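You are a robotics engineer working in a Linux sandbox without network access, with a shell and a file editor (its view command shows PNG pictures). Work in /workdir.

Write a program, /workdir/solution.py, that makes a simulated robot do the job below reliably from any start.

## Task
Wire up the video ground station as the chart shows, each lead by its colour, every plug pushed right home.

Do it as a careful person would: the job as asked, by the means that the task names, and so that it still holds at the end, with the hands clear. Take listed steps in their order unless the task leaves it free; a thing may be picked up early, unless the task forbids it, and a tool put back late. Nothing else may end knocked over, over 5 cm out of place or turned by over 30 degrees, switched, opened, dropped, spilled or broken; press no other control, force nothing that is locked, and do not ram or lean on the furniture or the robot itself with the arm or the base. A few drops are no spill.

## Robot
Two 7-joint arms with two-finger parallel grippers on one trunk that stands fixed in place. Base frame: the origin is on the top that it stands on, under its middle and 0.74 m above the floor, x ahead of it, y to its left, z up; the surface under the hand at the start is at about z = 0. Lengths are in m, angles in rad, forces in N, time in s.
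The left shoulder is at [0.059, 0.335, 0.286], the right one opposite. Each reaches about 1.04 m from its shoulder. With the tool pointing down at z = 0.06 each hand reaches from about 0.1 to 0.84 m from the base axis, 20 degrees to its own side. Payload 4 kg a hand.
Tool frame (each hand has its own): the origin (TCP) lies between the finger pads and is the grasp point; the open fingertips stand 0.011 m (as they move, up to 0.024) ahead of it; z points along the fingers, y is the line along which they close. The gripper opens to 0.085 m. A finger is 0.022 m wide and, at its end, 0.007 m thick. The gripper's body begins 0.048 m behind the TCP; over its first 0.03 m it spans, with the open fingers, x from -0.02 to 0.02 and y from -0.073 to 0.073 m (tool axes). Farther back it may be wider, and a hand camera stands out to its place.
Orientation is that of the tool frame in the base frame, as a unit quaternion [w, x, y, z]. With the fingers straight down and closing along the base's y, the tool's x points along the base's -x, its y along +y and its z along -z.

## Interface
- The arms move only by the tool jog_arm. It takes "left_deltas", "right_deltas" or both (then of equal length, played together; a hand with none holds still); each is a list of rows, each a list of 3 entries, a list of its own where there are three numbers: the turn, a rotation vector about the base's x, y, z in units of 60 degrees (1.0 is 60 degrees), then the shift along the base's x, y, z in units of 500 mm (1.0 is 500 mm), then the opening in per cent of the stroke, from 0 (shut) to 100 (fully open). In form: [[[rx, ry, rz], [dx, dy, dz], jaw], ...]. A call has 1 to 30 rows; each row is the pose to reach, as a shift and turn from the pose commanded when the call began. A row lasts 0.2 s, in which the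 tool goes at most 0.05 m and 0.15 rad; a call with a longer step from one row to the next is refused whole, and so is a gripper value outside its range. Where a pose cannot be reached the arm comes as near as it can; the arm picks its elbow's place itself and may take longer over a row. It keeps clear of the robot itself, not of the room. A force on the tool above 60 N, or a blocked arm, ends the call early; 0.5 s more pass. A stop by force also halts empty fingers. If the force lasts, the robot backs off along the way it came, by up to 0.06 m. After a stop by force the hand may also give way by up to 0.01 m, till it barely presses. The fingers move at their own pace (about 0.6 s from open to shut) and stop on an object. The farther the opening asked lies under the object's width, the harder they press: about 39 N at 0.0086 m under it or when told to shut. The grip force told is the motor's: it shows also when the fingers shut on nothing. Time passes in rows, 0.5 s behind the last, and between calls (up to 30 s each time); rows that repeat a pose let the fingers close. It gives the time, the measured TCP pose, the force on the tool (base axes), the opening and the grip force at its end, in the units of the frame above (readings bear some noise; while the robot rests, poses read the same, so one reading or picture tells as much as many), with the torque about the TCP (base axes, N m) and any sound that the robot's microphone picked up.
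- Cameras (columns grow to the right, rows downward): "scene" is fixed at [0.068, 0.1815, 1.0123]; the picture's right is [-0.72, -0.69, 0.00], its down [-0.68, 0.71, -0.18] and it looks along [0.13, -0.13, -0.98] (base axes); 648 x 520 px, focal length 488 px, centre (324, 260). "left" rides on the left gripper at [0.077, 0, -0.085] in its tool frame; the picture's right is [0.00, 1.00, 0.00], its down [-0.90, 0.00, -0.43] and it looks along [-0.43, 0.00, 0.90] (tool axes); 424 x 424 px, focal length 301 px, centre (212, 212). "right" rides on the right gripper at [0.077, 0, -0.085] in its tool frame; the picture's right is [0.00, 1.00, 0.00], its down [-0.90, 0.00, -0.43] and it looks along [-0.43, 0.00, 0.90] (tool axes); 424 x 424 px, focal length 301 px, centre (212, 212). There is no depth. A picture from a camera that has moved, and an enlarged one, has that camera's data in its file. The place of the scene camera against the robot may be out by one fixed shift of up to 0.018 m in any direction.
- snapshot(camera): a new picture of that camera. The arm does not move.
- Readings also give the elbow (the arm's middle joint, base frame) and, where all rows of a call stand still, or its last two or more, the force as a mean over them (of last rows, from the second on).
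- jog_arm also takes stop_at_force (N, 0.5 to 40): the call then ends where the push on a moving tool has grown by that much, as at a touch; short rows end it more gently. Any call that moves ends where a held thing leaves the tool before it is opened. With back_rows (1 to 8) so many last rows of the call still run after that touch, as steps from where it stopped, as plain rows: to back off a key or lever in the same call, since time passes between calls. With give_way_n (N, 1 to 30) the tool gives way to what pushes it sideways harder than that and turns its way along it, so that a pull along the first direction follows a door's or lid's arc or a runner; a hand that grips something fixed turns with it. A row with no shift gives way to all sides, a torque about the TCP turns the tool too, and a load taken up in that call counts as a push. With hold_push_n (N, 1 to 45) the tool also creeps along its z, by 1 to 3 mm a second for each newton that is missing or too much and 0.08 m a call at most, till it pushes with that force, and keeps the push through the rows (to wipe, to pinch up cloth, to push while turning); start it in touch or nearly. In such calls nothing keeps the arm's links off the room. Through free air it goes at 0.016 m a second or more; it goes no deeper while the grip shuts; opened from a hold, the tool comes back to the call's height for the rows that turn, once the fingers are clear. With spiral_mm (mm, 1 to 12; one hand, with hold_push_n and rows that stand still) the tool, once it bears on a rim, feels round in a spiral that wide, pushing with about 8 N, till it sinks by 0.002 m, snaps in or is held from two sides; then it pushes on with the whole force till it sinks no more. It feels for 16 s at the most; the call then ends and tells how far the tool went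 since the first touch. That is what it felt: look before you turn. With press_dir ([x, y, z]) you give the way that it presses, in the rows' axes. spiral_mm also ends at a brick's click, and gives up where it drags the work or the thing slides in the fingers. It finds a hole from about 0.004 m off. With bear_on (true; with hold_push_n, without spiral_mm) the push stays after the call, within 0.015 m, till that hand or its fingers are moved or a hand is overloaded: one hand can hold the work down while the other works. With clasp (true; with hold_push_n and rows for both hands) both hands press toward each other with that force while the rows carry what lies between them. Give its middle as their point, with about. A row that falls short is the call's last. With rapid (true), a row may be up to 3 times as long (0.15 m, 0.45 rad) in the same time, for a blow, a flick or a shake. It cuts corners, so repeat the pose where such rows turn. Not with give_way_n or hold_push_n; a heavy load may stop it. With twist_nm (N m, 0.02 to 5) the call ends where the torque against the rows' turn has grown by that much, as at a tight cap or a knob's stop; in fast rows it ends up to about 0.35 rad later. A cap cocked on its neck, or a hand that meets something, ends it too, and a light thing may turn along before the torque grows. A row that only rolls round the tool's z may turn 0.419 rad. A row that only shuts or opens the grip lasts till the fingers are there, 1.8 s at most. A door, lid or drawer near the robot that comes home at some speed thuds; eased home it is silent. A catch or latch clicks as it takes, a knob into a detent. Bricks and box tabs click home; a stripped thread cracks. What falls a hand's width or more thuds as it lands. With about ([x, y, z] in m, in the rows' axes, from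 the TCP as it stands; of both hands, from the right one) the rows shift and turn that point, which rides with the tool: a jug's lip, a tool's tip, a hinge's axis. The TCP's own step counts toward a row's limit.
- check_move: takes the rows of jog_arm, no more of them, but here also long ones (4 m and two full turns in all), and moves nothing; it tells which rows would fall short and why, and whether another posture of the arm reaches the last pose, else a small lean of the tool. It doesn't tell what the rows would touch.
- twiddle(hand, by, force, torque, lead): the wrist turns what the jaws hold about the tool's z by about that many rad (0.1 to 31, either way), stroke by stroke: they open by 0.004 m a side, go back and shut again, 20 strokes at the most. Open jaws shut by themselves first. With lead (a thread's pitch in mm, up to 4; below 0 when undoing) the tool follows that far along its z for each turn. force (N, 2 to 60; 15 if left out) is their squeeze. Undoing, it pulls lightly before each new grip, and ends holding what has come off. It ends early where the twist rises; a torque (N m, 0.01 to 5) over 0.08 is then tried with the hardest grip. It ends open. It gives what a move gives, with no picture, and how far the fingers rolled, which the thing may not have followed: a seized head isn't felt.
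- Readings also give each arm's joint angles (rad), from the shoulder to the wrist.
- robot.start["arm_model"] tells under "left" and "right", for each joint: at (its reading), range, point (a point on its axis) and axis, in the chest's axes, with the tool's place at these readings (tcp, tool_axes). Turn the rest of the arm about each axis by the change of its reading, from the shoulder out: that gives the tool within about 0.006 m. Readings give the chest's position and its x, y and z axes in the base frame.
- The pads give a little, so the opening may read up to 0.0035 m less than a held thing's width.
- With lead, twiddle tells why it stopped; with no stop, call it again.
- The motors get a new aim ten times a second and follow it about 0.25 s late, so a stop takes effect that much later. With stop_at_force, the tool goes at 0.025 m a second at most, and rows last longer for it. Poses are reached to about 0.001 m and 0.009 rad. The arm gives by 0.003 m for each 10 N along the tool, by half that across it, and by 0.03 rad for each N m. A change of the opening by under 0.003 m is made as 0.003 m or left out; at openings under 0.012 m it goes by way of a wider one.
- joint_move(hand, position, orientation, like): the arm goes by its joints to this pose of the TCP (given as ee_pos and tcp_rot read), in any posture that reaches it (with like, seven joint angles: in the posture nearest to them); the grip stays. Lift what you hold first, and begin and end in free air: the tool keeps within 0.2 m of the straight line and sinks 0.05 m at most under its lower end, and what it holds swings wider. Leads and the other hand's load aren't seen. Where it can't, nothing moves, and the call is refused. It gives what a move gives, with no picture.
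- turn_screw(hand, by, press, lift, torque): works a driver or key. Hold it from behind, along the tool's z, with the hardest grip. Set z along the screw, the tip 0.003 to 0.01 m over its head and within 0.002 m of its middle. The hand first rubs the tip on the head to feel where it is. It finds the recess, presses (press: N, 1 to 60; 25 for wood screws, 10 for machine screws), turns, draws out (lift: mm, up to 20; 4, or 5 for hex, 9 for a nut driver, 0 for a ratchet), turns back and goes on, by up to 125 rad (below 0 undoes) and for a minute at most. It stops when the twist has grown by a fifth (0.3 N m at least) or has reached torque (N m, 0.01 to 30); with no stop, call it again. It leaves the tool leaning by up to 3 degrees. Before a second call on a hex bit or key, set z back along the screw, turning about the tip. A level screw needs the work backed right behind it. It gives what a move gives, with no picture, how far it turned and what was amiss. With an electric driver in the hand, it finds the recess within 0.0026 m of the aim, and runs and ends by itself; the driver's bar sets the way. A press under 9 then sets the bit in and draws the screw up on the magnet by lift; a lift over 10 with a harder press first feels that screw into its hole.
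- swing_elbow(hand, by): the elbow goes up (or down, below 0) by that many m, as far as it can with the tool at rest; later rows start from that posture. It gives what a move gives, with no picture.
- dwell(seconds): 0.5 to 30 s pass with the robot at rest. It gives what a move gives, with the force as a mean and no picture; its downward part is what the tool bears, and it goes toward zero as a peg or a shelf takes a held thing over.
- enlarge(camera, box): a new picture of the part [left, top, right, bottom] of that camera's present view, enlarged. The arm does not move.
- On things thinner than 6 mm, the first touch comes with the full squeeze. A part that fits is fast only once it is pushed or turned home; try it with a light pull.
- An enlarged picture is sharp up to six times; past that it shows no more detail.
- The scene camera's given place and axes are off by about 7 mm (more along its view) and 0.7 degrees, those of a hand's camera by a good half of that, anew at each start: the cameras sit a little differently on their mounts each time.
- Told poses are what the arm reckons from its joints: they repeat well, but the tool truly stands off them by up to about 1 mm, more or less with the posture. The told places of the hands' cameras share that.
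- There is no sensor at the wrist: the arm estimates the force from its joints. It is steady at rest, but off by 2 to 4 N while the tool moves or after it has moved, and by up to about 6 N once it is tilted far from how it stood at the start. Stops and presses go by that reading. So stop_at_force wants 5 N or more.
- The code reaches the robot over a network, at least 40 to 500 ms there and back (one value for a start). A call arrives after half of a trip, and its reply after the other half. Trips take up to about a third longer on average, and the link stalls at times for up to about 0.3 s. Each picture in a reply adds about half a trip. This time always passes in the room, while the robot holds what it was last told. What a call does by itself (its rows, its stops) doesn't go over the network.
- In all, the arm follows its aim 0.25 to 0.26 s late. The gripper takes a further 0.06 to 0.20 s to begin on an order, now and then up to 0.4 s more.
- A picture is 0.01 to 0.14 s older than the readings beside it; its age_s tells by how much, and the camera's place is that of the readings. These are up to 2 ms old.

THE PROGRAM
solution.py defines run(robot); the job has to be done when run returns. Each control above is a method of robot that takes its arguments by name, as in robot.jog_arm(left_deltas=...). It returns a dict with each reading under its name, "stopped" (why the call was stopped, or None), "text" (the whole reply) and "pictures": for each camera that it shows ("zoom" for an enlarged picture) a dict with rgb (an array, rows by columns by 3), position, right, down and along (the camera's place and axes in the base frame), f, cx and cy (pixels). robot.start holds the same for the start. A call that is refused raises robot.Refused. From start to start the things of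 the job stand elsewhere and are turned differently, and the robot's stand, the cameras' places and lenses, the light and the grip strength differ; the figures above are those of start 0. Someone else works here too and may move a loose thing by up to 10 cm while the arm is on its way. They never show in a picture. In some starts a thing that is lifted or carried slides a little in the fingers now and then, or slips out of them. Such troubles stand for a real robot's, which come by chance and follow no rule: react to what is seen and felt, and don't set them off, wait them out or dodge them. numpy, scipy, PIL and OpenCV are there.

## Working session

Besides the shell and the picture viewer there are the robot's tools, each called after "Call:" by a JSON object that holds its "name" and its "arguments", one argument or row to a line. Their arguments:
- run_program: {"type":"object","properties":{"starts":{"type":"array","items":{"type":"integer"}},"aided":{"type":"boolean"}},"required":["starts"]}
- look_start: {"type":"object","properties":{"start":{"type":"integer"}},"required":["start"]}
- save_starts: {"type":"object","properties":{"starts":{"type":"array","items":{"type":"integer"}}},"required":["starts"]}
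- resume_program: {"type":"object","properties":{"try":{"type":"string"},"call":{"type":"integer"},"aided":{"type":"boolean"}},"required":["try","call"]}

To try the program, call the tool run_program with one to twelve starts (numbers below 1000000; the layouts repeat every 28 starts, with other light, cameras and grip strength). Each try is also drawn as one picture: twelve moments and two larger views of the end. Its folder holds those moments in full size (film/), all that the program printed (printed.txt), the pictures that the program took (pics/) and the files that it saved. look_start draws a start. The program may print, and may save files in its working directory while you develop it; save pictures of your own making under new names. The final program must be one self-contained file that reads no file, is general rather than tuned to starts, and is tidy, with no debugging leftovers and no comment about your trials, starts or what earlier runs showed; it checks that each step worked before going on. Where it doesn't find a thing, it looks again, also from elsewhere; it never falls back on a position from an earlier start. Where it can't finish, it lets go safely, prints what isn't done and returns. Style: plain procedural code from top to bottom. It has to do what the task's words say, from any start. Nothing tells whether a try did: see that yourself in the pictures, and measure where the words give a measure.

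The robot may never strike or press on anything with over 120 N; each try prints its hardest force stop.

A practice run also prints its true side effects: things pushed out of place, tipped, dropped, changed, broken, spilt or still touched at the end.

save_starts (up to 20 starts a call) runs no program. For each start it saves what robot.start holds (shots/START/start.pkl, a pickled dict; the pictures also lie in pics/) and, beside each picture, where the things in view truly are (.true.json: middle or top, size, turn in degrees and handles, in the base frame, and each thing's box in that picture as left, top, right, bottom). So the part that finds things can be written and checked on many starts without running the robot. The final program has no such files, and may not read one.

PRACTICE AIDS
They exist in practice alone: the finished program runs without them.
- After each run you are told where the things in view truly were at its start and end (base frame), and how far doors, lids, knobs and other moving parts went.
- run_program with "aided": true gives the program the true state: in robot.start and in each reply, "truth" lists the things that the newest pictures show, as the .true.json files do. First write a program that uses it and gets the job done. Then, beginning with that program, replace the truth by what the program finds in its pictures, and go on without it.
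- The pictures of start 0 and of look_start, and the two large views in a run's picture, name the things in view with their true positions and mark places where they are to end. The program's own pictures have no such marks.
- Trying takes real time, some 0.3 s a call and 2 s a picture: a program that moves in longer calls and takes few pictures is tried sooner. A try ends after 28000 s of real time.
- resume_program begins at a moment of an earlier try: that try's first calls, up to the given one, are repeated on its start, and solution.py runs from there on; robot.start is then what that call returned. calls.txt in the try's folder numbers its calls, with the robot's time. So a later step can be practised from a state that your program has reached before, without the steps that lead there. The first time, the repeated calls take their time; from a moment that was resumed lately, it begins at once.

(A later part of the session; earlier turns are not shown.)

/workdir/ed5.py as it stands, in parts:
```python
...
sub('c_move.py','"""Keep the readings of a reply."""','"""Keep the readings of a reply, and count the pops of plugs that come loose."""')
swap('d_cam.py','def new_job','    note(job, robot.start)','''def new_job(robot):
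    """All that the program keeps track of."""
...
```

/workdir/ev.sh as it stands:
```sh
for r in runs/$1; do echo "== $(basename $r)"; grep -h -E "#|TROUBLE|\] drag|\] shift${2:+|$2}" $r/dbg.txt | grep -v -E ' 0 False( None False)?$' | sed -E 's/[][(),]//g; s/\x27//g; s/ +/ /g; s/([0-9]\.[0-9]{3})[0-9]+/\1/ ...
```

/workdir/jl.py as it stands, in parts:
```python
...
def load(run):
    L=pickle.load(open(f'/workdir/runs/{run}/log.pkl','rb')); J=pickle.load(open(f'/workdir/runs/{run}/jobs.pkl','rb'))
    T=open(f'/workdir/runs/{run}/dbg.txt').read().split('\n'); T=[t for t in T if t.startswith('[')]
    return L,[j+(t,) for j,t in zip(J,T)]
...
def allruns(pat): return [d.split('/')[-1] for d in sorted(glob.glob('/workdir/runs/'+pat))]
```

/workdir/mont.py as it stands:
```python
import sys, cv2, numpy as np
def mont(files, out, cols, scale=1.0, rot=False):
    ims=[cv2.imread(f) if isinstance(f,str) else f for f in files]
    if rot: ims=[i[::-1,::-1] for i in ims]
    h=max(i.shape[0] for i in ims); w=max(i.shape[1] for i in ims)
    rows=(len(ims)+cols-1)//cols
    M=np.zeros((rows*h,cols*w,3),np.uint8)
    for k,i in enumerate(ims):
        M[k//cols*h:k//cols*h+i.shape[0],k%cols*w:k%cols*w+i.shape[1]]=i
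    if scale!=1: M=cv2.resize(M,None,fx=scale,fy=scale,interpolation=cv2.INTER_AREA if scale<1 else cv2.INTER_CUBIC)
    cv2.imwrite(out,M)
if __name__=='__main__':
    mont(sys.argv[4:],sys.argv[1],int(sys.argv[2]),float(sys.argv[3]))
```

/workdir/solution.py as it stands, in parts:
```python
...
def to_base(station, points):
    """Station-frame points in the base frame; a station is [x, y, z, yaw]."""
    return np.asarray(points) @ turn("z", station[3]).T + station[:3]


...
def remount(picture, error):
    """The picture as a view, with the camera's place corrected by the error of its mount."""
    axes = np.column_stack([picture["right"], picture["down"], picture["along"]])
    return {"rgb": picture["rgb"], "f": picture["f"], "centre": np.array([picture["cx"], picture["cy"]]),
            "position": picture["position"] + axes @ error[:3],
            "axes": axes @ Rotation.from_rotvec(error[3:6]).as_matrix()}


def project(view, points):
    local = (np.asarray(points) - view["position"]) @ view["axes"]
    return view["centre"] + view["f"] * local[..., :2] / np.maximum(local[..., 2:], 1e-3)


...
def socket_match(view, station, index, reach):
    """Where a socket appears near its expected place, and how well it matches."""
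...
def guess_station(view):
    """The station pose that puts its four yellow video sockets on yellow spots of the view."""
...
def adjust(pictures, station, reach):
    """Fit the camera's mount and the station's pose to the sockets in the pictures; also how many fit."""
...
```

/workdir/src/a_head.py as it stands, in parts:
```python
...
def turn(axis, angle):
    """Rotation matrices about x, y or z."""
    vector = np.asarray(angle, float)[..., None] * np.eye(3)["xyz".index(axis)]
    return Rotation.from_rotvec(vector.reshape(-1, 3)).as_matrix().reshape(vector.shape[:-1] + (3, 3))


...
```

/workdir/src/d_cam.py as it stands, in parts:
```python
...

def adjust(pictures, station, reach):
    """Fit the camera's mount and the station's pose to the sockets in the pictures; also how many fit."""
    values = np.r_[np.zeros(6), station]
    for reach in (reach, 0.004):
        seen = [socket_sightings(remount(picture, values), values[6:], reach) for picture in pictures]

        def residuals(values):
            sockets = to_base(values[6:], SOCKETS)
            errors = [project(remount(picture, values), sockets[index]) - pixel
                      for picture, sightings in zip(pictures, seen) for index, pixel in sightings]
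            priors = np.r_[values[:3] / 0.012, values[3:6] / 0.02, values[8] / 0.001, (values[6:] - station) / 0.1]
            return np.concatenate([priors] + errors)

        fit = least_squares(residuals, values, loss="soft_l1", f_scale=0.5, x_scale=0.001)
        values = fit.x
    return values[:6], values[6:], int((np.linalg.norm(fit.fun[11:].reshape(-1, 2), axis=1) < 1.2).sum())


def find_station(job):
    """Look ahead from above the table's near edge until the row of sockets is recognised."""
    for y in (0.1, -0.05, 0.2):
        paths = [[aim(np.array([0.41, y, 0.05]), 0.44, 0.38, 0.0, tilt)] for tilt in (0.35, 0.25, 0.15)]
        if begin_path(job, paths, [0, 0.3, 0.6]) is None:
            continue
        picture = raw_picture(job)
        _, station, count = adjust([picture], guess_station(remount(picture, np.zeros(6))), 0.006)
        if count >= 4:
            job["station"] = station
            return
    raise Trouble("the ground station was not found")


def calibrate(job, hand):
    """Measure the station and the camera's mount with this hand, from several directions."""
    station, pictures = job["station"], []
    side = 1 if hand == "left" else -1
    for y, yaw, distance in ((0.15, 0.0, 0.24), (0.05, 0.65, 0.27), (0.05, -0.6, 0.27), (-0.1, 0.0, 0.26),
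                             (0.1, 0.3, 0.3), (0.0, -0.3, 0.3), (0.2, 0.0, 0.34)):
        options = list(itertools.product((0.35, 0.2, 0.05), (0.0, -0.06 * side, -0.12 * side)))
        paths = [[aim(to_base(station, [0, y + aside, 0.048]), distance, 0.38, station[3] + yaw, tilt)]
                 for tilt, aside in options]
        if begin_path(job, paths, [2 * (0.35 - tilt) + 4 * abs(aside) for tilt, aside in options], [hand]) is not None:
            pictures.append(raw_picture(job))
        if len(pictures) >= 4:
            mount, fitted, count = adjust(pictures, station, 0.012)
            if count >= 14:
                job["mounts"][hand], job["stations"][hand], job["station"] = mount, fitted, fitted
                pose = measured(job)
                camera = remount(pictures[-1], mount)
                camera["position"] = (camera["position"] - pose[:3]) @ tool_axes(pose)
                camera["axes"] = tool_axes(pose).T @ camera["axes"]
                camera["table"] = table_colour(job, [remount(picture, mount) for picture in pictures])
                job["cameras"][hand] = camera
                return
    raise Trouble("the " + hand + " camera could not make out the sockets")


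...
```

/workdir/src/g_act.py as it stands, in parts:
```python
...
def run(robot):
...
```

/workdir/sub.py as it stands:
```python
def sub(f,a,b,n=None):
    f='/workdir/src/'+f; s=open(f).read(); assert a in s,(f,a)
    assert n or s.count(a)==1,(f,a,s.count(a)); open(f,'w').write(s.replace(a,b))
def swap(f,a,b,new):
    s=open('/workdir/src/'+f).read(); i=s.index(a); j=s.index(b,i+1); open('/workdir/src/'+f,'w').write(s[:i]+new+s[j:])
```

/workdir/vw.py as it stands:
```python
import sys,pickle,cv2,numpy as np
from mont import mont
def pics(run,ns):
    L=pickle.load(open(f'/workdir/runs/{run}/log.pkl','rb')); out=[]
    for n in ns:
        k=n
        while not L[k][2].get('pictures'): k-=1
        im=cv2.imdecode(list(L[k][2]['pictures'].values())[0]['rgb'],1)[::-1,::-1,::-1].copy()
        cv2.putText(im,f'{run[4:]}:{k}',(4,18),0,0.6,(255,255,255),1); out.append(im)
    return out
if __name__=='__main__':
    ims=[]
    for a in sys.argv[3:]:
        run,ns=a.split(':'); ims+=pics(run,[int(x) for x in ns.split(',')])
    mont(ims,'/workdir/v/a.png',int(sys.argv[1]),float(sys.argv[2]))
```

Call:
{"name": "run_program", "arguments": {
  "starts": [308,315,332,335,327,309,310,313,314,316,317,319]
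}}

```text
start 308: the program ran to its end; ended at 637 s after 360 calls; force stops 0; side effects: none; picture: runs/018_start308/film.png
truly, at the start (base frame, m): white power lead middle [0.249, 0.396, 0.003]; white power plug middle [0.339, 0.368, 0.006], turned -123.0 degrees; white power plug middle [0.312, 0.326, 0.006], turned -123.0 degrees; green video lead middle [0.114, 0.078, 0.003]; green video plug middle [0.201, 0.173, 0.006], turned -54.0 degrees; green video plug middle [0.225, 0.121, 0.006], turned -52.0 degrees; orange power lead middle [0.203, -0.017, 0.004]; orange power plug middle [0.306, -0.006, 0.006], turned -95.0 degrees; orange power plug middle [0.298, -0.056, 0.006], turned -101.0 degrees; red power lead middle [0.194, -0.149, 0.002]; red power plug middle [0.316, -0.139, 0.006], turned -94.0 degrees; red power plug middle [0.307, -0.188, 0.006], turned -100.0 degrees; yellow video lead middle [0.262, -0.251, 0.003]; yellow video plug middle [0.358, -0.24, 0.006], turned -99.0 degrees; yellow video plug middle [0.35, -0.289, 0.006], turned -99.0 degrees; wiring chart middle [0.586, 0.06, 0.133], turned -90.0 degrees
truly, at the end (base frame, m): white power lead middle [0.291, 0.026, 0.024]; white power plug middle [0.376, 0.082, 0.048], turned -90.0 degrees; white power plug middle [0.376, -0.03, 0.048], turned -90.0 degrees; green video lead middle [0.268, -0.024, 0.018]; green video plug middle [0.378, 0.125, 0.048], turned -90.0 degrees; green video plug middle [0.378, -0.16, 0.048], turned -90.0 degrees; orange power lead middle [0.281, -0.133, 0.023]; orange power plug middle [0.376, -0.073, 0.048], turned -90.0 degrees; orange power plug middle [0.376, -0.205, 0.048], turned -90.0 degrees; red power lead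 middle [0.267, 0.152, 0.029]; red power plug middle [0.376, 0.282, 0.048], turned 90.0 degrees; red power plug middle [0.376, 0.013, 0.048], turned -90.0 degrees; yellow video lead middle [0.311, 0.182, 0.047]; yellow video plug middle [0.378, 0.168, 0.048], turned 88.0 degrees; yellow video plug middle [0.378, 0.238, 0.048], turned -89.0 degrees
real time 859 calls 360 troubles 0

start 315: the program ran to its end; ended at 642 s after 362 calls; force stops 0; side effects: none; picture: runs/018_start315/film.png
truly, at the start (base frame, m): white power lead middle [0.177, 0.355, 0.003]; white power plug middle [0.267, 0.385, 0.006], turned -87.0 degrees; white power plug middle [0.269, 0.335, 0.006], turned -87.0 degrees; green video lead middle [0.192, 0.164, 0.002]; green video plug middle [0.315, 0.151, 0.006], turned -108.0 degrees; green video plug middle [0.3, 0.104, 0.006], turned -108.0 degrees; orange power lead middle [0.186, 0.007, 0.004]; orange power plug middle [0.296, 0.034, 0.006], turned -87.0 degrees; orange power plug middle [0.277, -0.024, 0.006], turned -90.0 degrees; red power lead middle [0.172, -0.111, 0.002]; red power plug middle [0.278, -0.061, 0.006], turned -80.0 degrees; red power plug middle [0.297, -0.107, 0.006], turned -77.0 degrees; yellow video lead middle [0.235, -0.26, 0.003]; yellow video plug middle [0.327, -0.233, 0.006], turned -89.0 degrees; yellow video plug middle [0.328, -0.283, 0.006], turned -89.0 degrees; wiring chart middle [0.585, 0.09, 0.133], turned -90.0 degrees
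truly, at the end (base frame, m): white power lead middle [0.291, 0.023, 0.023]; white power plug middle [0.376, 0.082, 0.048], turned -90.0 degrees; white power plug middle [0.376, -0.03, 0.048], turned -90.0 degrees; green video lead middle [0.264, -0.026, 0.019]; green video plug middle [0.378, 0.125, 0.048], turned -90.0 degrees; green video plug middle [0.378, -0.16, 0.048], turned -90.0 degrees; orange power lead middle [0.281, -0.14, 0.024]; orange power plug middle [0.376, -0.073, 0.048], turned -90.0 degrees; orange power plug middle [0.376, -0.205, 0.048], turned -90.0 degrees; red power lead middle [0.263, 0.145, 0.017]; red power plug middle [0.376, 0.282, 0.048], turned -90.0 degrees; red power plug middle [0.376, 0.013, 0.048], turned -90.0 degrees; yellow video lead middle [0.297, 0.199, 0.032]; yellow video plug middle [0.379, 0.168, 0.048], turned 51.0 degrees; yellow video plug middle [0.379, 0.238, 0.048], turned -90.0 degrees
real time 834 calls 362 troubles 0

start 332: the program ran to its end; ended at 687 s after 373 calls; force stops 0; side effects: none; picture: runs/018_start332/film.png
truly, at the start (base frame, m): white power lead middle [0.268, 0.343, 0.003]; white power plug middle [0.359, 0.368, 0.006], turned -90.0 degrees; white power plug middle [0.359, 0.318, 0.006], turned -90.0 degrees; green video lead middle [0.169, 0.1, 0.003]; green video plug middle [0.274, 0.166, 0.006], turned -69.0 degrees; green video plug middle [0.292, 0.119, 0.006], turned -69.0 degrees; orange power lead middle [0.205, 0.066, 0.002]; orange power plug middle [0.316, 0.073, 0.006], turned -100.0 degrees; orange power plug middle [0.286, 0.008, 0.006], turned -104.0 degrees; red power lead middle [0.217, -0.114, 0.002]; red power plug middle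 [0.333, -0.08, 0.006], turned -86.0 degrees; red power plug middle [0.337, -0.13, 0.006], turned -86.0 degrees; yellow video lead middle [0.228, -0.269, 0.003]; yellow video plug middle [0.323, -0.289, 0.006], turned -117.0 degrees; yellow video plug middle [0.299, -0.334, 0.006], turned -117.0 degrees; wiring chart middle [0.586, 0.06, 0.133], turned -90.0 degrees
truly, at the end (base frame, m): white power lead middle [0.291, 0.026, 0.023]; white power plug middle [0.376, 0.082, 0.048], turned -90.0 degrees; white power plug middle [0.376, -0.03, 0.048], turned -90.0 degrees; green video lead middle [0.265, -0.019, 0.018]; green video plug middle [0.378, 0.125, 0.048], turned -90.0 degrees; green video plug middle [0.378, -0.16, 0.048], turned -90.0 degrees; orange power lead middle [0.281, -0.137, 0.023]; orange power plug middle [0.376, -0.073, 0.048], turned -90.0 degrees; orange power plug middle [0.376, -0.205, 0.048], turned -90.0 degrees; red power lead middle [0.263, 0.144, 0.017]; red power plug middle [0.376, 0.282, 0.048], turned -90.0 degrees; red power plug middle [0.376, 0.013, 0.048], turned -90.0 degrees; yellow video lead middle [0.29, 0.207, 0.024]; yellow video plug middle [0.378, 0.238, 0.048], turned -90.0 degrees; yellow video plug middle [0.378, 0.168, 0.048], turned -90.0 degrees
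real time 879 calls 373 troubles 0

start 335: the program ran to its end; ended at 1415 s after 781 calls; force stops 0; side effects: none; picture: runs/018_start335/film.png
truly, at the start (base frame, m): white power lead middle [0.261, 0.344, 0.003]; white power plug middle [0.353, 0.321, 0.006], turned -117.0 degrees; white power plug middle [0.328, 0.278, 0.006], turned -119.0 degrees; green video lead middle [0.188, 0.248, 0.003]; green video plug middle [0.305, 0.206, 0.006], turned -122.0 degrees; green video plug middle [0.278, 0.159, 0.006], turned -124.0 degrees; orange power lead middle [0.313, -0.044, 0.002]; orange power plug middle [0.384, 0.031, 0.006], turned -59.0 degrees; orange power plug middle [0.411, -0.012, 0.006], turned -58.0 degrees; red power lead middle [0.272, -0.113, 0.004]; red power plug middle [0.394, -0.089, 0.006], turned -92.0 degrees; red power plug middle [0.388, -0.14, 0.006], turned -88.0 degrees; yellow video lead middle [0.299, -0.225, 0.004]; yellow video plug middle [0.395, -0.232, 0.006], turned -108.0 degrees; yellow video plug middle [0.379, -0.279, 0.006], turned -108.0 degrees; wiring chart middle [0.636, 0.06, 0.133], turned -90.0 degrees
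truly, at the end (base frame, m): white power lead middle [0.338, 0.026, 0.031]; white power plug middle [0.426, 0.082, 0.049], turned -90.0 degrees; white power plug middle [0.426, -0.03, 0.048], turned -90.0 degrees; green video lead middle [0.32, -0.043, 0.021]; green video plug middle [0.428, -0.16, 0.048], turned 90.0 degrees; green video plug middle [0.428, 0.125, 0.048], turned -90.0 degrees; orange power lead middle [0.33, -0.138, 0.024]; orange power plug middle [0.426, -0.073, 0.048], turned -90.0 degrees; orange power plug middle [0.426, -0.205, 0.048], turned -90.0 degrees; red power lead middle [0.329, 0.184, 0.026]; red power plug middle [0.426, 0.013, 0.048], turned -90.0 degrees; red power plug middle [0.426, 0.282, 0.048], turned 90.0 degrees; yellow video lead middle [0.347, 0.193, 0.034]; yellow video plug middle [0.429, 0.168, 0.048], turned 105.0 degrees; yellow video plug middle [0.429, 0.238, 0.048], turned -90.0 degrees
Setback: no hand can get at the yellow lead
Setback: no hand can get at the yellow lead
Setback: no hand can get at the yellow lead
Setback: the fingers met something on the way down
Setback: no hand can get at the yellow lead
real time 1550 calls 781 troubles 5

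start 327: the program ran to its end; ended at 816 s after 453 calls; force stops 0; side effects: none; picture: runs/018_start327/film.png
truly, at the start (base frame, m): white power lead middle [0.278, 0.38, 0.003]; white power plug middle [0.367, 0.411, 0.006], turned -86.0 degrees; white power plug middle [0.371, 0.361, 0.006], turned -86.0 degrees; green video lead middle [0.121, 0.138, 0.002]; green video plug middle [0.256, 0.194, 0.006], turned -76.0 degrees; green video plug middle [0.222, 0.128, 0.006], turned -78.0 degrees; orange power lead middle [0.241, 0.053, 0.002]; orange power plug middle [0.345, 0.046, 0.006], turned -103.0 degrees; orange power plug middle [0.327, 0.001, 0.006], turned -109.0 degrees; red power lead middle [0.219, -0.139, 0.004]; red power plug middle [0.332, -0.094, 0.006], turned -81.0 degrees; red power plug middle [0.338, -0.144, 0.006], turned -82.0 degrees; yellow video lead middle [0.24, -0.261, 0.004]; yellow video plug middle [0.338, -0.263, 0.006], turned -102.0 degrees; yellow video plug middle [0.322, -0.31, 0.006], turned -106.0 degrees; wiring chart middle [0.586, 0.06, 0.133], turned -90.0 degrees
truly, at the end (base frame, m): white power lead middle [0.292, 0.023, 0.022]; white power plug middle [0.376, 0.082, 0.048], turned -90.0 degrees; white power plug middle [0.376, -0.03, 0.048], turned -90.0 degrees; green video lead middle [0.264, -0.02, 0.018]; green video plug middle [0.379, 0.125, 0.048], turned -90.0 degrees; green video plug middle [0.378, -0.16, 0.048], turned -90.0 degrees; orange power lead middle [0.28, -0.136, 0.024]; orange power plug middle [0.376, -0.073, 0.048], turned -90.0 degrees; orange power plug middle [0.376, -0.205, 0.048], turned -90.0 degrees; red power lead middle [0.269, 0.128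, 0.017]; red power plug middle [0.376, 0.282, 0.049], turned -90.0 degrees; red power plug middle [0.376, 0.013, 0.048], turned -90.0 degrees; yellow video lead middle [0.295, 0.2, 0.036]; yellow video plug middle [0.379, 0.238, 0.048], turned 90.0 degrees; yellow video plug middle [0.379, 0.168, 0.048], turned -143.0 degrees
real time 1107 calls 453 troubles 0

start 309: the program ran to its end; ended at 723 s after 375 calls; force stops 0; side effects: none; picture: runs/018_start309/film.png
truly, at the start (base frame, m): white power lead middle [0.187, 0.329, 0.003]; white power plug middle [0.276, 0.361, 0.006], turned -86.0 degrees; white power plug middle [0.28, 0.311, 0.006], turned -86.0 degrees; green video lead middle [0.182, 0.18, 0.002]; green video plug middle [0.304, 0.199, 0.006], turned -93.0 degrees; green video plug middle [0.302, 0.149, 0.006], turned -93.0 degrees; orange power lead middle [0.311, 0.036, 0.002]; orange power plug middle [0.413, 0.021, 0.006], turned -112.0 degrees; orange power plug middle [0.394, -0.025, 0.006], turned -112.0 degrees; red power lead middle [0.216, -0.093, 0.002]; red power plug middle [0.336, -0.076, 0.006], turned -94.0 degrees; red power plug middle [0.333, -0.126, 0.006], turned -94.0 degrees; yellow video lead middle [0.191, -0.275, 0.003]; yellow video plug middle [0.281, -0.241, 0.006], turned -85.0 degrees; yellow video plug middle [0.286, -0.291, 0.006], turned -85.0 degrees; wiring chart middle [0.636, 0.06, 0.133], turned -90.0 degrees
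truly, at the end (base frame, m): white power lead middle [0.341, 0.025, 0.023]; white power plug middle [0.426, 0.082, 0.048], turned -90.0 degrees; white power plug middle [0.426, -0.03, 0.048], turned -90.0 degrees; green video lead middle [0.314, -0.019, 0.018]; green video plug middle [0.428, 0.125, 0.048], turned -90.0 degrees; green video plug middle [0.428, -0.16, 0.048], turned -90.0 degrees; orange power lead middle [0.331, -0.137, 0.024]; orange power plug middle [0.426, -0.073, 0.048], turned -90.0 degrees; orange power plug middle [0.426, -0.205, 0.048], turned -90.0 degrees; red power lead middle [0.313, 0.145, 0.018]; red power plug middle [0.426, 0.282, 0.048], turned -90.0 degrees; red power plug middle [0.426, 0.013, 0.048], turned -90.0 degrees; yellow video lead middle [0.353, 0.198, 0.026]; yellow video plug middle [0.428, 0.168, 0.048], turned -90.0 degrees; yellow video plug middle [0.428, 0.238, 0.048], turned -90.0 degrees
real time 892 calls 375 troubles 0

start 310: the program ran to its end; ended at 81 s after 39 calls; force stops 0; side effects: none; picture: runs/018_start310/film.png
truly, at the start (base frame, m): white power lead middle [0.29, 0.368, 0.003]; white power plug middle [0.377, 0.402, 0.006], turned -84.0 degrees; white power plug middle [0.382, 0.353, 0.006], turned -84.0 degrees; green video lead middle [0.186, 0.178, 0.004]; green video plug middle [0.308, 0.197, 0.006], turned -92.0 degrees; green video plug middle [0.307, 0.147, 0.006], turned -94.0 degrees; orange power lead middle [0.198, 0.089, 0.002]; orange power plug middle [0.301, 0.08, 0.006], turned -108.0 degrees; orange power plug middle [0.284, 0.033, 0.006], turned -108.0 degrees; red power lead middle [0.215, -0.132, 0.002]; red power plug middle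 [0.297, -0.042, 0.006], turned -54.0 degrees; red power plug middle [0.326, -0.083, 0.006], turned -54.0 degrees; yellow video lead middle [0.123, -0.219, 0.003]; yellow video plug middle [0.218, -0.235, 0.006], turned -115.0 degrees; yellow video plug middle [0.197, -0.28, 0.006], turned -115.0 degrees; wiring chart middle [0.588, 0.083, 0.133], turned -90.0 degrees
truly, at the end (base frame, m): white power lead middle [0.29, 0.368, 0.003]; white power plug middle [0.377, 0.402, 0.006], turned -84.0 degrees; white power plug middle [0.382, 0.353, 0.006], turned -84.0 degrees; green video lead middle [0.186, 0.178, 0.004]; green video plug middle [0.308, 0.197, 0.006], turned -92.0 degrees; green video plug middle [0.307, 0.147, 0.006], turned -94.0 degrees; orange power lead middle [0.198, 0.089, 0.002]; orange power plug middle [0.301, 0.08, 0.006], turned -108.0 degrees; orange power plug middle [0.284, 0.033, 0.006], turned -108.0 degrees; red power lead middle [0.215, -0.132, 0.002]; red power plug middle [0.297, -0.042, 0.006], turned -54.0 degrees; red power plug middle [0.326, -0.083, 0.006], turned -54.0 degrees; yellow video lead middle [0.123, -0.219, 0.003]; yellow video plug middle [0.218, -0.235, 0.006], turned -115.0 degrees; yellow video plug middle [0.197, -0.28, 0.006], turned -115.0 degrees
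Setback: the right camera could not make out the sockets
Setback: the right camera could not make out the sockets
Not done: the orange lead is not in the socket monitor 12 V
Not done: the orange lead is not in the socket hub 12 V
Not done: the green lead is not in the socket monitor AV IN
Not done: the green lead is not in the socket recorder AV OUT
Not done: the white lead is not in the socket hub 5 V
Not done: the white lead is not in the socket recorder 5 V
Not done: the red lead is not in the socket hub 9 V
Not done: the red lead is not in the socket receiver 9 V
Not done: the yellow lead is not in the socket receiver AV OUT
Not done: the yellow lead is not in the socket recorder AV IN
real time 86 calls 39 troubles 2

start 313: the program ran to its end; ended at 713 s after 383 calls; force stops 0; side effects: none; picture: runs/018_start313/film.png
truly, at the start (base frame, m): white power lead middle [0.231, 0.252, 0.003]; white power plug middle [0.314, 0.304, 0.006], turned -73.0 degrees; white power plug middle [0.323, 0.25, 0.006], turned -72.0 degrees; green video lead middle [0.221, 0.146, 0.003]; green video plug middle [0.33, 0.201, 0.006], turned -75.0 degrees; green video plug middle [0.346, 0.153, 0.006], turned -75.0 degrees; orange power lead middle [0.208, 0.031, 0.004]; orange power plug middle [0.302, 0.071, 0.006], turned -82.0 degrees; orange power plug middle [0.312, 0.02, 0.006], turned -83.0 degrees; red power lead middle [0.17, -0.169, 0.002]; red power plug middle [0.284, -0.125, 0.006], turned -81.0 degrees; red power plug middle [0.292, -0.175, 0.006], turned -81.0 degrees; yellow video lead middle [0.251, -0.332, 0.003]; yellow video plug middle [0.34, -0.302, 0.006], turned -81.0 degrees; yellow video plug middle [0.348, -0.351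, 0.006], turned -80.0 degrees; wiring chart middle [0.586, 0.06, 0.133], turned -90.0 degrees
truly, at the end (base frame, m): white power lead middle [0.292, 0.026, 0.023]; white power plug middle [0.376, 0.082, 0.048], turned -90.0 degrees; white power plug middle [0.376, -0.03, 0.048], turned -90.0 degrees; green video lead middle [0.265, -0.005, 0.018]; green video plug middle [0.378, 0.125, 0.048], turned -90.0 degrees; green video plug middle [0.378, -0.16, 0.048], turned -90.0 degrees; orange power lead middle [0.28, -0.139, 0.023]; orange power plug middle [0.376, -0.073, 0.048], turned -90.0 degrees; orange power plug middle [0.376, -0.205, 0.048], turned -91.0 degrees; red power lead middle [0.262, 0.144, 0.018]; red power plug middle [0.376, 0.282, 0.048], turned -90.0 degrees; red power plug middle [0.376, 0.013, 0.048], turned -90.0 degrees; yellow video lead middle [0.29, 0.214, 0.025]; yellow video plug middle [0.378, 0.238, 0.048], turned -90.0 degrees; yellow video plug middle [0.378, 0.168, 0.048], turned -90.0 degrees
real time 891 calls 383 troubles 0

start 314: the program ran to its end; ended at 783 s after 399 calls; force stops 0; side effects: none; picture: runs/018_start314/film.png
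truly, at the start (base frame, m): white power lead middle [0.22, 0.338, 0.003]; white power plug middle [0.298, 0.391, 0.006], turned -71.0 degrees; white power plug middle [0.314, 0.344, 0.006], turned -71.0 degrees; green video lead middle [0.181, 0.203, 0.002]; green video plug middle [0.3, 0.235, 0.006], turned -87.0 degrees; green video plug middle [0.303, 0.185, 0.006], turned -87.0 degrees; orange power lead middle [0.275, 0.122, 0.002]; orange power plug middle [0.381, 0.127, 0.006], turned -110.0 degrees; orange power plug middle [0.364, 0.08, 0.006], turned -110.0 degrees; red power lead middle [0.278, -0.073, 0.002]; red power plug middle [0.379, -0.006, 0.006], turned -68.0 degrees; red power plug middle [0.398, -0.052, 0.006], turned -68.0 degrees; yellow video lead middle [0.257, -0.28, 0.003]; yellow video plug middle [0.33, -0.225, 0.006], turned -57.0 degrees; yellow video plug middle [0.357, -0.267, 0.006], turned -57.0 degrees; wing rib middle [0.308, -0.337, 0.026], turned -90.0 degrees
truly, at the end (base frame, m): white power lead middle [0.341, 0.075, 0.023]; white power plug middle [0.426, 0.132, 0.048], turned -90.0 degrees; white power plug middle [0.426, 0.02, 0.048], turned -90.0 degrees; green video lead middle [0.314, 0.03, 0.018]; green video plug middle [0.428, 0.175, 0.048], turned -90.0 degrees; green video plug middle [0.428, -0.11, 0.048], turned -90.0 degrees; orange power lead middle [0.33, -0.097, 0.025]; orange power plug middle [0.426, -0.023, 0.048], turned -90.0 degrees; orange power plug middle [0.426, -0.155, 0.048], turned -90.0 degrees; red power lead middle [0.312, 0.195, 0.017]; red power plug middle [0.426, 0.332, 0.048], turned -90.0 degrees; red power plug middle [0.426, 0.063, 0.048], turned -90.0 degrees; yellow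 video lead middle [0.34, 0.264, 0.024]; yellow video plug middle [0.428, 0.288, 0.048], turned -90.0 degrees; yellow video plug middle [0.428, 0.218, 0.048], turned -90.0 degrees
real time 980 calls 399 troubles 0

start 316: the program ran to its end; ended at 679 s after 388 calls; force stops 0; side effects: none; picture: runs/018_start316/film.png
truly, at the start (base frame, m): white power lead middle [0.262, 0.317, 0.003]; white power plug middle [0.329, 0.383, 0.006], turned -61.0 degrees; white power plug middle [0.354, 0.34, 0.006], turned -61.0 degrees; green video lead middle [0.224, 0.153, 0.002]; green video plug middle [0.338, 0.201, 0.006], turned -79.0 degrees; green video plug middle [0.347, 0.151, 0.006], turned -79.0 degrees; orange power lead middle [0.249, 0.021, 0.002]; orange power plug middle [0.349, 0.042, 0.006], turned -92.0 degrees; orange power plug middle [0.347, -0.008, 0.006], turned -92.0 degrees; red power lead middle [0.239, -0.163, 0.002]; red power plug middle [0.329, -0.082, 0.006], turned -60.0 degrees; red power plug middle [0.354, -0.125, 0.006], turned -60.0 degrees; yellow video lead middle [0.225, -0.242, 0.004]; yellow video plug middle [0.316, -0.21, 0.006], turned -85.0 degrees; yellow video plug middle [0.32, -0.26, 0.006], turned -86.0 degrees; wiring chart middle [0.636, 0.11, 0.133], turned -90.0 degrees
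truly, at the end (base frame, m): white power lead middle [0.341, 0.074, 0.023]; white power plug middle [0.426, 0.132, 0.048], turned -90.0 degrees; white power plug middle [0.426, 0.02, 0.048], turned -90.0 degrees; green video lead middle [0.313, 0.036, 0.019]; green video plug middle [0.429, 0.175, 0.048], turned -90.0 degrees; green video plug middle [0.428, -0.11, 0.048], turned -90.0 degrees; orange power lead middle [0.329, -0.083, 0.029]; orange power plug middle [0.426, -0.023, 0.048], turned -90.0 degrees; orange power plug middle [0.426, -0.155, 0.048], turned -90.0 degrees; red power lead middle [0.317, 0.218, 0.022]; red power plug middle [0.426, 0.063, 0.048], turned -90.0 degrees; red power plug middle [0.426, 0.332, 0.048], turned 90.0 degrees; yellow video lead middle [0.34, 0.252, 0.024]; yellow video plug middle [0.429, 0.288, 0.048], turned -90.0 degrees; yellow video plug middle [0.428, 0.218, 0.048], turned -90.0 degrees
real time 894 calls 388 troubles 0

start 317: the program ran to its end; ended at 849 s after 452 calls; force stops 0; side effects: none; picture: runs/018_start317/film.png
truly, at the start (base frame, m): white power lead middle [0.218, 0.369, 0.003]; white power plug middle [0.313, 0.371, 0.006], turned -104.0 degrees; white power plug middle [0.301, 0.323, 0.006], turned -104.0 degrees; green video lead middle [0.183, 0.161, 0.002]; green video plug middle [0.293, 0.221, 0.006], turned -73.0 degrees; green video plug middle [0.307, 0.173, 0.006], turned -74.0 degrees; orange power lead middle [0.189, 0.065, 0.006]; orange power plug middle [0.293, 0.074, 0.006], turned -95.0 degrees; orange power plug middle [0.284, 0.026, 0.006], turned -100.0 degrees; red power lead middle [0.163, 0.021, 0.003]; red power plug middle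 [0.277, -0.018, 0.006], turned -120.0 degrees; red power plug middle [0.252, -0.061, 0.006], turned -120.0 degrees; yellow video lead middle [0.259, -0.151, 0.003]; yellow video plug middle [0.355, -0.147, 0.006], turned -102.0 degrees; yellow video plug middle [0.344, -0.195, 0.006], turned -102.0 degrees; wiring chart middle [0.586, 0.11, 0.133], turned -90.0 degrees
truly, at the end (base frame, m): white power lead middle [0.291, 0.074, 0.023]; white power plug middle [0.376, 0.132, 0.048], turned -90.0 degrees; white power plug middle [0.376, 0.02, 0.048], turned -90.0 degrees; green video lead middle [0.264, 0.026, 0.017]; green video plug middle [0.379, 0.175, 0.048], turned -89.0 degrees; green video plug middle [0.378, -0.11, 0.048], turned -90.0 degrees; orange power lead middle [0.28, -0.091, 0.025]; orange power plug middle [0.376, -0.023, 0.048], turned -90.0 degrees; orange power plug middle [0.376, -0.155, 0.048], turned -90.0 degrees; red power lead middle [0.262, 0.197, 0.017]; red power plug middle [0.376, 0.332, 0.048], turned -90.0 degrees; red power plug middle [0.376, 0.063, 0.048], turned -90.0 degrees; yellow video lead middle [0.296, 0.248, 0.032]; yellow video plug middle [0.379, 0.218, 0.048], turned 161.0 degrees; yellow video plug middle [0.379, 0.288, 0.048], turned -90.0 degrees
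real time 1045 calls 452 troubles 0

start 319: the program ran to its end; ended at 767 s after 416 calls; force stops 0; side effects: none; picture: runs/018_start319/film.png
truly, at the start (base frame, m): white power lead middle [0.32, 0.232, 0.003]; white power plug middle [0.376, 0.308, 0.006], turned -53.0 degrees; white power plug middle [0.407, 0.268, 0.006], turned -52.0 degrees; green video lead middle [0.255, 0.12, 0.003]; green video plug middle [0.356, 0.193, 0.006], turned -64.0 degrees; green video plug middle [0.375, 0.147, 0.006], turned -68.0 degrees; orange power lead middle [0.308, 0.002, 0.003]; orange power plug middle [0.403, 0.033, 0.006], turned -89.0 degrees; orange power plug middle [0.411, -0.018, 0.006], turned -88.0 degrees; red power lead middle [0.278, -0.131, 0.002]; red power plug middle [0.397, -0.159, 0.006], turned -113.0 degrees; red power plug middle [0.375, -0.203, 0.006], turned -115.0 degrees; yellow video lead middle [0.317, -0.244, 0.003]; yellow video plug middle [0.407, -0.278, 0.006], turned -126.0 degrees; yellow video plug middle [0.377, -0.319, 0.006], turned -126.0 degrees; wiring chart middle [0.636, 0.06, 0.133], turned -90.0 degrees
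truly, at the end (base frame, m): white power lead middle [0.341, 0.025, 0.022]; white power plug middle [0.426, 0.082, 0.048], turned -90.0 degrees; white power plug middle [0.426, -0.03, 0.048], turned -90.0 degrees; green video lead middle [0.326, -0.027, 0.02]; green video plug middle [0.429, 0.125, 0.048], turned -90.0 degrees; green video plug middle [0.428, -0.16, 0.048], turned -90.0 degrees; orange power lead middle [0.332, -0.152, 0.021]; orange power plug middle [0.426, -0.073, 0.048], turned -90.0 degrees; orange power plug middle [0.426, -0.205, 0.048], turned -90.0 degrees; red power lead middle [0.313, 0.15, 0.017]; red power plug middle [0.426, 0.282, 0.048], turned -90.0 degrees; red power plug middle [0.426, 0.013, 0.048], turned -91.0 degrees; yellow video lead middle [0.359, 0.182, 0.035]; yellow video plug middle [0.429, 0.168, 0.048], turned -90.0 degrees; yellow video plug middle [0.429, 0.238, 0.048], turned -90.0 degrees
real time 977 calls 416 troubles 0
```

```bash
cd /workdir && python - <<'E'
import pickle
L=pickle.load(open('runs/018_start310/log.pkl','rb'))
print([ (i,n) for i,(n,k,r) in enumerate(L) if r.get('pictures') and i])
E
python - <<'E'
import pickle,subprocess
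L=pickle.load(open('/workdir/runs/018_start310/log.pkl','rb'))
ns=[i for i,(n,k,r) in enumerate(L) if n=='snapshot'][:6]
subprocess.run(['python','vw.py','3','1.0','018_start310:'+','.join(map(str,ns))],cwd='/workdir')
E
```

```text
[(4, 'snapshot'), (6, 'snapshot'), (8, 'snapshot'), (10, 'snapshot'), (12, 'snapshot'), (14, 'snapshot'), (16, 'snapshot'), (18, 'snapshot'), (23, 'snapshot'), (25, 'snapshot'), (27, 'snapshot'), (29, 'snapshot'), (31, 'snapshot'), (33, 'snapshot'), (35, 'snapshot'), (37, 'snapshot')]
```

View /workdir/v/a.png

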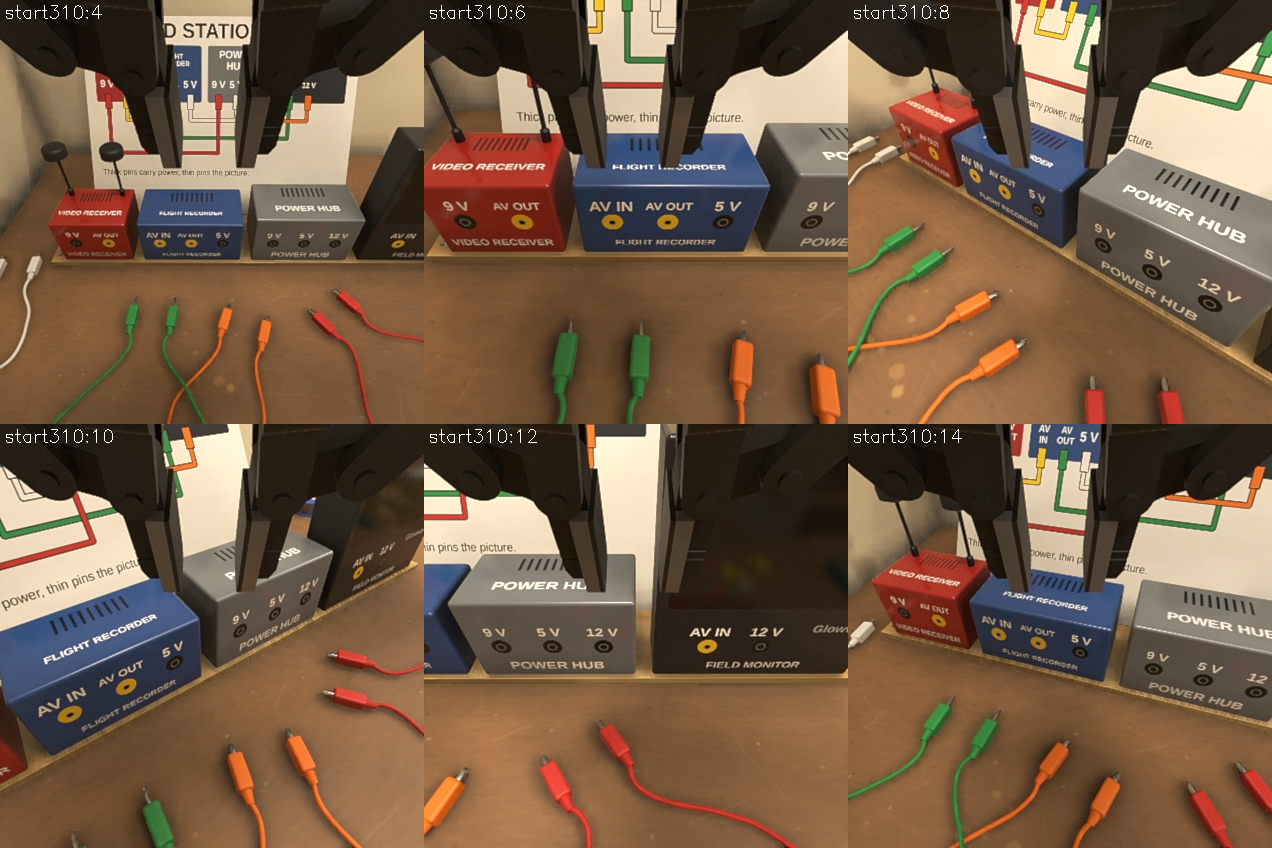

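```bash
cd /workdir && cat sim0.py | head -12; cat > cal.py <<'E'
from jl import *
import solution as S
def pics(run):
    L=pickle.load(open(f'/workdir/runs/{run}/log.pkl','rb')); out=[]
    for n,k,r in L[:45]:
        if n=='snapshot':
            p=dict(list(r['pictures'].values())[0]); p['rgb']=cv2.imdecode(p['rgb'],1); out.append((k['camera'],p))
    return out
if __name__=='__main__':
    P=[p for h,p in pics(sys.argv[1])]
    g=S.guess_station(S.remount(P[0],np.zeros(6))); m,st,c=S.adjust([P[0]],g,0.006); print(g,m,st,c)
    for p in P[1:8]:
        v=S.remount(p,np.zeros(6)); o=[]
        for i,px in enumerate(S.project(v,S.to_base(st,S.SOCKETS))):
            if np.all(np.abs(px-v['centre'])<v['centre']-15):
                q,s=S.socket_match(v,st,i,0.012); q2,s2=S.socket_match(v,st,i,0.02); o.append('%d:%.2f/%.2f(%d,%d)'%(i,s,s2,*(q2-px)))
        print(*o)
    for k in range(4,8): print(S.adjust(P[1:1+k],st,0.012))
E
python cal.py 018_start310
```

```text
import pickle,numpy as np,time,types,sys
src=''.join(open(f'/workdir/src/{n}.py').read() for n in ('a_head','b_plan','c_move','d_cam','e_plug','f_find','g_act'))+'\ndef dbg(*a,**k): pass\n'
exec(src)
class R: pass
r=R(); r.start=pickle.load(open('/workdir/shots/0/start.pkl','rb'))
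job=new_job(r)
np.set_printoptions(precision=3,suppress=True,linewidth=160)
if __name__=='__main__':
  for h in HANDS:
    print(h,forward(job,h,home_posture(job,h)[None])[0],forward(job,h,PARKED[None])[0],forward(job,h,job['joints'][h][None])[0])
  for s in range(28):
    r.start=pickle.load(open(f'/workdir/shots/{s}/start.pkl','rb')); job=new_job(r)
[ 0.388  0.004  0.    -0.01 ] [ 0.    -0.006  0.006  0.005 -0.003 -0.002] [0.381 0.002 0.    0.005] 9
0:0.58/0.93(4,11) 1:0.00/0.97(2,11) 2:0.00/0.98(1,11) 3:0.00/0.98(0,11) 4:0.00/0.94(-1,10) 5:0.00/0.94(-3,10)
0:0.36/0.45(-11,-11) 1:0.00/0.88(-1,6) 2:0.00/0.91(-2,7) 3:0.00/0.93(-3,7) 4:0.42/0.87(-4,7) 5:0.50/0.92(-6,7) 6:0.54/0.94(-8,7) 7:0.00/0.93(-11,6)
2:0.48/0.98(12,8) 3:0.47/0.97(10,8) 4:0.34/0.92(8,8) 5:0.82/0.87(5,7) 6:0.52/0.83(4,7) 7:0.30/0.74(3,7) 8:0.00/0.88(2,7) 9:0.46/0.63(1,6)
5:0.93/0.93(3,9) 6:0.94/0.94(2,9) 7:0.94/0.94(1,9) 8:0.97/0.97(0,9) 9:0.94/0.94(-2,9)
0:0.00/0.83(1,7) 1:0.00/0.94(0,7) 2:0.00/0.95(0,8) 3:0.00/0.96(-1,7) 4:0.00/0.94(-2,7) 5:0.00/0.93(-4,8) 6:0.00/0.93(-5,7) 7:0.00/0.92(-7,7)
2:0.00/0.97(8,8) 3:0.00/0.97(7,8) 4:0.00/0.94(5,8) 5:0.82/0.92(3,7) 6:0.00/0.92(3,7) 7:0.00/0.88(2,7) 8:0.00/0.94(0,7) 9:0.83/0.83(0,7)
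0:0.00/0.89(1,7) 1:0.00/0.95(1,7) 2:0.00/0.95(0,7) 3:0.00/0.95(0,7) 4:0.00/0.90(0,7) 5:0.00/0.89(-1,7)
(array([ 0.028, -0.006,  0.009,  0.001, -0.003,  0.003]), array([ 0.385,  0.029,  0.   , -0.   ]), 11)
(array([ 0.028, -0.006,  0.009,  0.001, -0.003,  0.003]), array([ 0.385,  0.029,  0.   , -0.   ]), 11)
(array([ 0.004, -0.001,  0.014, -0.001,  0.033, -0.037]), array([0.387, 0.014, 0.   , 0.057]), 8)
(array([ 0.004, -0.001,  0.014, -0.001,  0.033, -0.037]), array([0.387, 0.014, 0.   , 0.057]), 8)
```

```bash
cd /workdir && python - <<'E'
from sub import *
sub('d_cam.py','''def adjust(pictures, station, reach):
    """Fit the camera's mount and the station's pose to the sockets in the pictures; also how many fit."""
    values = np.r_[np.zeros(6), station]
    for reach in (reach, 0.004):
''','''def adjust(pictures, station, reaches):
    """Fit the camera's mount and the station's pose to the sockets in the pictures, which are sought within each of
    the reaches in turn. Also gives how many sockets fit."""
    values = np.r_[np.zeros(6), station]
    for reach in reaches:
''')
sub('d_cam.py','np.zeros(6))), 0.006)','np.zeros(6))), (0.008, 0.004))')
sub('d_cam.py','adjust(pictures, station, 0.012)','adjust(pictures, station, (0.022, 0.012, 0.004))')
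E
cat > cal2.py <<'E'
from jl import *
from cal import pics
from multiprocessing import Pool
import os
def pert(p,true,e):
    v=remount(p,true); A=v['axes']@Rotation.from_rotvec(e[3:]).as_matrix()
    return dict(p,position=v['position']+v['axes']@e[:3],right=A[:,0],down=A[:,1],along=A[:,2])
def one(run):
    cv2.setNumThreads(1)
    L,J=load(run)
    if not J or 'left' not in J[0][2]['mounts']: return None
    M=J[0][2]['mounts']; S=J[0][2]['stations']; P=pics(run); rng=np.random.default_rng(int(run.split('start')[1])); out=[]
    R_=[p for h,p in P if h=='right'][:5]; L_=[p for h,p in P if h=='left'][:4]
    for k in range(int(sys.argv[2])):
        e=rng.normal(size=(2,6))*np.array([.0045,.0045,.0065,.009,.009,.009])
        Q=[pert(p,M['right'],e[0]) for p in R_]
        _,st,c0=adjust(Q[:1],guess_station(remount(Q[0],np.zeros(6))),(0.008,0.004))
        m,s1,c1=adjust(Q[1:],st,(0.022,0.012,0.004))
        m,s2,c2=adjust([pert(p,M['left'],e[1]) for p in L_],S['right'],(0.022,0.012,0.004))
        out.append((c0,c1,c2,1000*np.abs(s1-S['right'])[:3].max(),1000*np.abs(s2-S['left'])[:3].max(),*(1000*(st-S['right'])[:2]),*(1000*e[0])))
    return run,np.array([M['left'],M['right']]),np.array(out)
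if __name__=='__main__':
    with Pool(os.cpu_count()) as p: R=[r for r in p.map(one,allruns(sys.argv[1])) if r]
    M=np.vstack([r[1] for r in R]); print('mount sd',1000*M.std(0),'max',1000*np.abs(M).max(0))
    O=np.vstack([r[2] for r in R]); print(len(O),'min counts',O[:,:3].min(0),'median',np.median(O[:,:3],0),'max err',O[:,3:5].max(0),'first err max',np.abs(O[:,5:7]).max(0))
    for r in R:
        for o in r[2]:
            if o[0]<5 or min(o[1:3])<18 or max(o[3:5])>0.8: print(r[0],o.round(1))
E
nproc; time OMP_NUM_THREADS=1 python cal2.py '01[578]_*' 3
```

```text
2
mount sd [2.609 2.38  5.045 4.482 4.316 4.803] max [ 6.86   7.72  13.449 11.936 13.149 11.67 ]
105 min counts [ 3. 20. 23.] median [ 9. 25. 26.] max err [0.18  0.185] first err max [18.944 13.701]
015_start34 [ 3.  24.  26.   0.1  0.1  2.9  2.3 -0.2 -5.7 16.7  4.3  5.8 -1.9]
015_start54 [ 4.  23.  25.   0.1  0.   0.1 -6.3 -4.4 -0.9  8.1 15.7 -4.6 11.7]
015_start54 [  4.   23.   25.    0.    0.   -4.3  -5.7  -1.3  -3.6  -1.5   0.7 -14.5  10.2]
015_start54 [ 4.  23.  25.   0.1  0.1  7.1 -0.6 -1.5  3.7 10.4 12.4  3.1 -2.9]
017_start66 [  4.   24.   26.    0.    0.   -1.8  -0.4   2.4  -2.4  -3.2  -9.5 -11.9 -14. ]
017_start66 [  4.   24.   26.    0.    0.    4.7   4.2   4.4  -3.5   7.   -1.4  -0.5 -11. ]
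017_start66 [  4.   24.   26.    0.1   0.   -4.6   6.    4.7  -3.1  -7.7  -9.5  -0.5 -18.1]
real	0m53.374s
user	1m37.483s
sys	0m1.250s
```

```bash
cd /workdir && bash ev.sh '018_*' '' 100 | grep -v 'shift red' | head -70
```

```text
== 018_start308
== 018_start309
== 018_start310
18 T the right camera could not make out the sockets
37 T the right camera could not make out the sockets
== 018_start313
== 018_start314
== 018_start315
== 018_start316
== 018_start317
41 shift yellow 3 288 left 0.3 0.0 0.001 0.0 -0.126 -0.289
== 018_start319
== 018_start327
359 shift yellow 4 176 left 0.0 0.01 0.001 3.141 -0.138 -0.251
== 018_start332
== 018_start335
51 shift yellow 3 288 left 0.3 0.0 0.001 0.0 -0.126 -0.307
328 shift green 4 96 False
334 drag green 4 504 left -0.155 -0.069 0.033 0. -0.2 -0.141 -0.188
537 T yellow no hand can get at the yellow lead
576 shift yellow 4 160 left 0.0 0.01 0.001 0.0 -0.172 -0.263
605 T yellow no hand can get at the yellow lead
627 T yellow no hand can get at the yellow lead
662 T yellow the fingers met something on the way down
687 shift yellow 4 32 False
689 T yellow no hand can get at the yellow lead
```

```bash
cd /workdir && python - <<'E'
from jl import *
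from cal import pics
for run in ('015_start34','015_start54','017_start66'):
    P=pics(run); print([h for h,p in P]); p=P[0][1]
    m,st,c=adjust([p],guess_station(remount(p,np.zeros(6))),(0.008,0.004)); v=remount(p,m)
    print(st,c,[round(socket_match(v,st,i,0.004)[1],2) for i in range(10)])
E
python vw.py 3 1.0 015_start34:4 015_start54:4 017_start66:4 018_start335:300,340,520
```

```text
['right', 'right', 'right', 'right', 'right', 'left', 'left', 'left', 'left', 'left', 'left', 'left', 'left', 'left']
[0.437 0.05  0.    0.011] 5 [0.34, 0.88, 0.87, 0.88, 0.39, 0.38, 0.3, 0.06, 0.87, 0.67]
['right', 'right', 'right', 'right', 'right', 'left', 'left', 'left', 'left', 'left', 'left', 'left', 'left', 'left', 'left', 'left']
[ 0.347  0.052 -0.     0.005] 4 [0.44, 0.87, 0.87, 0.87, 0.59, 0.25, 0.37, 0.18, 0.87, 0.49]
['right', 'right', 'right', 'right', 'right', 'left', 'left', 'left', 'left', 'left', 'left', 'left', 'left', 'left']
[ 0.392 -0.005 -0.     0.003] 4 [0.58, 0.89, 0.88, 0.88, 0.47, 0.31, 0.45, 0.32, 0.88, 0.0]
```

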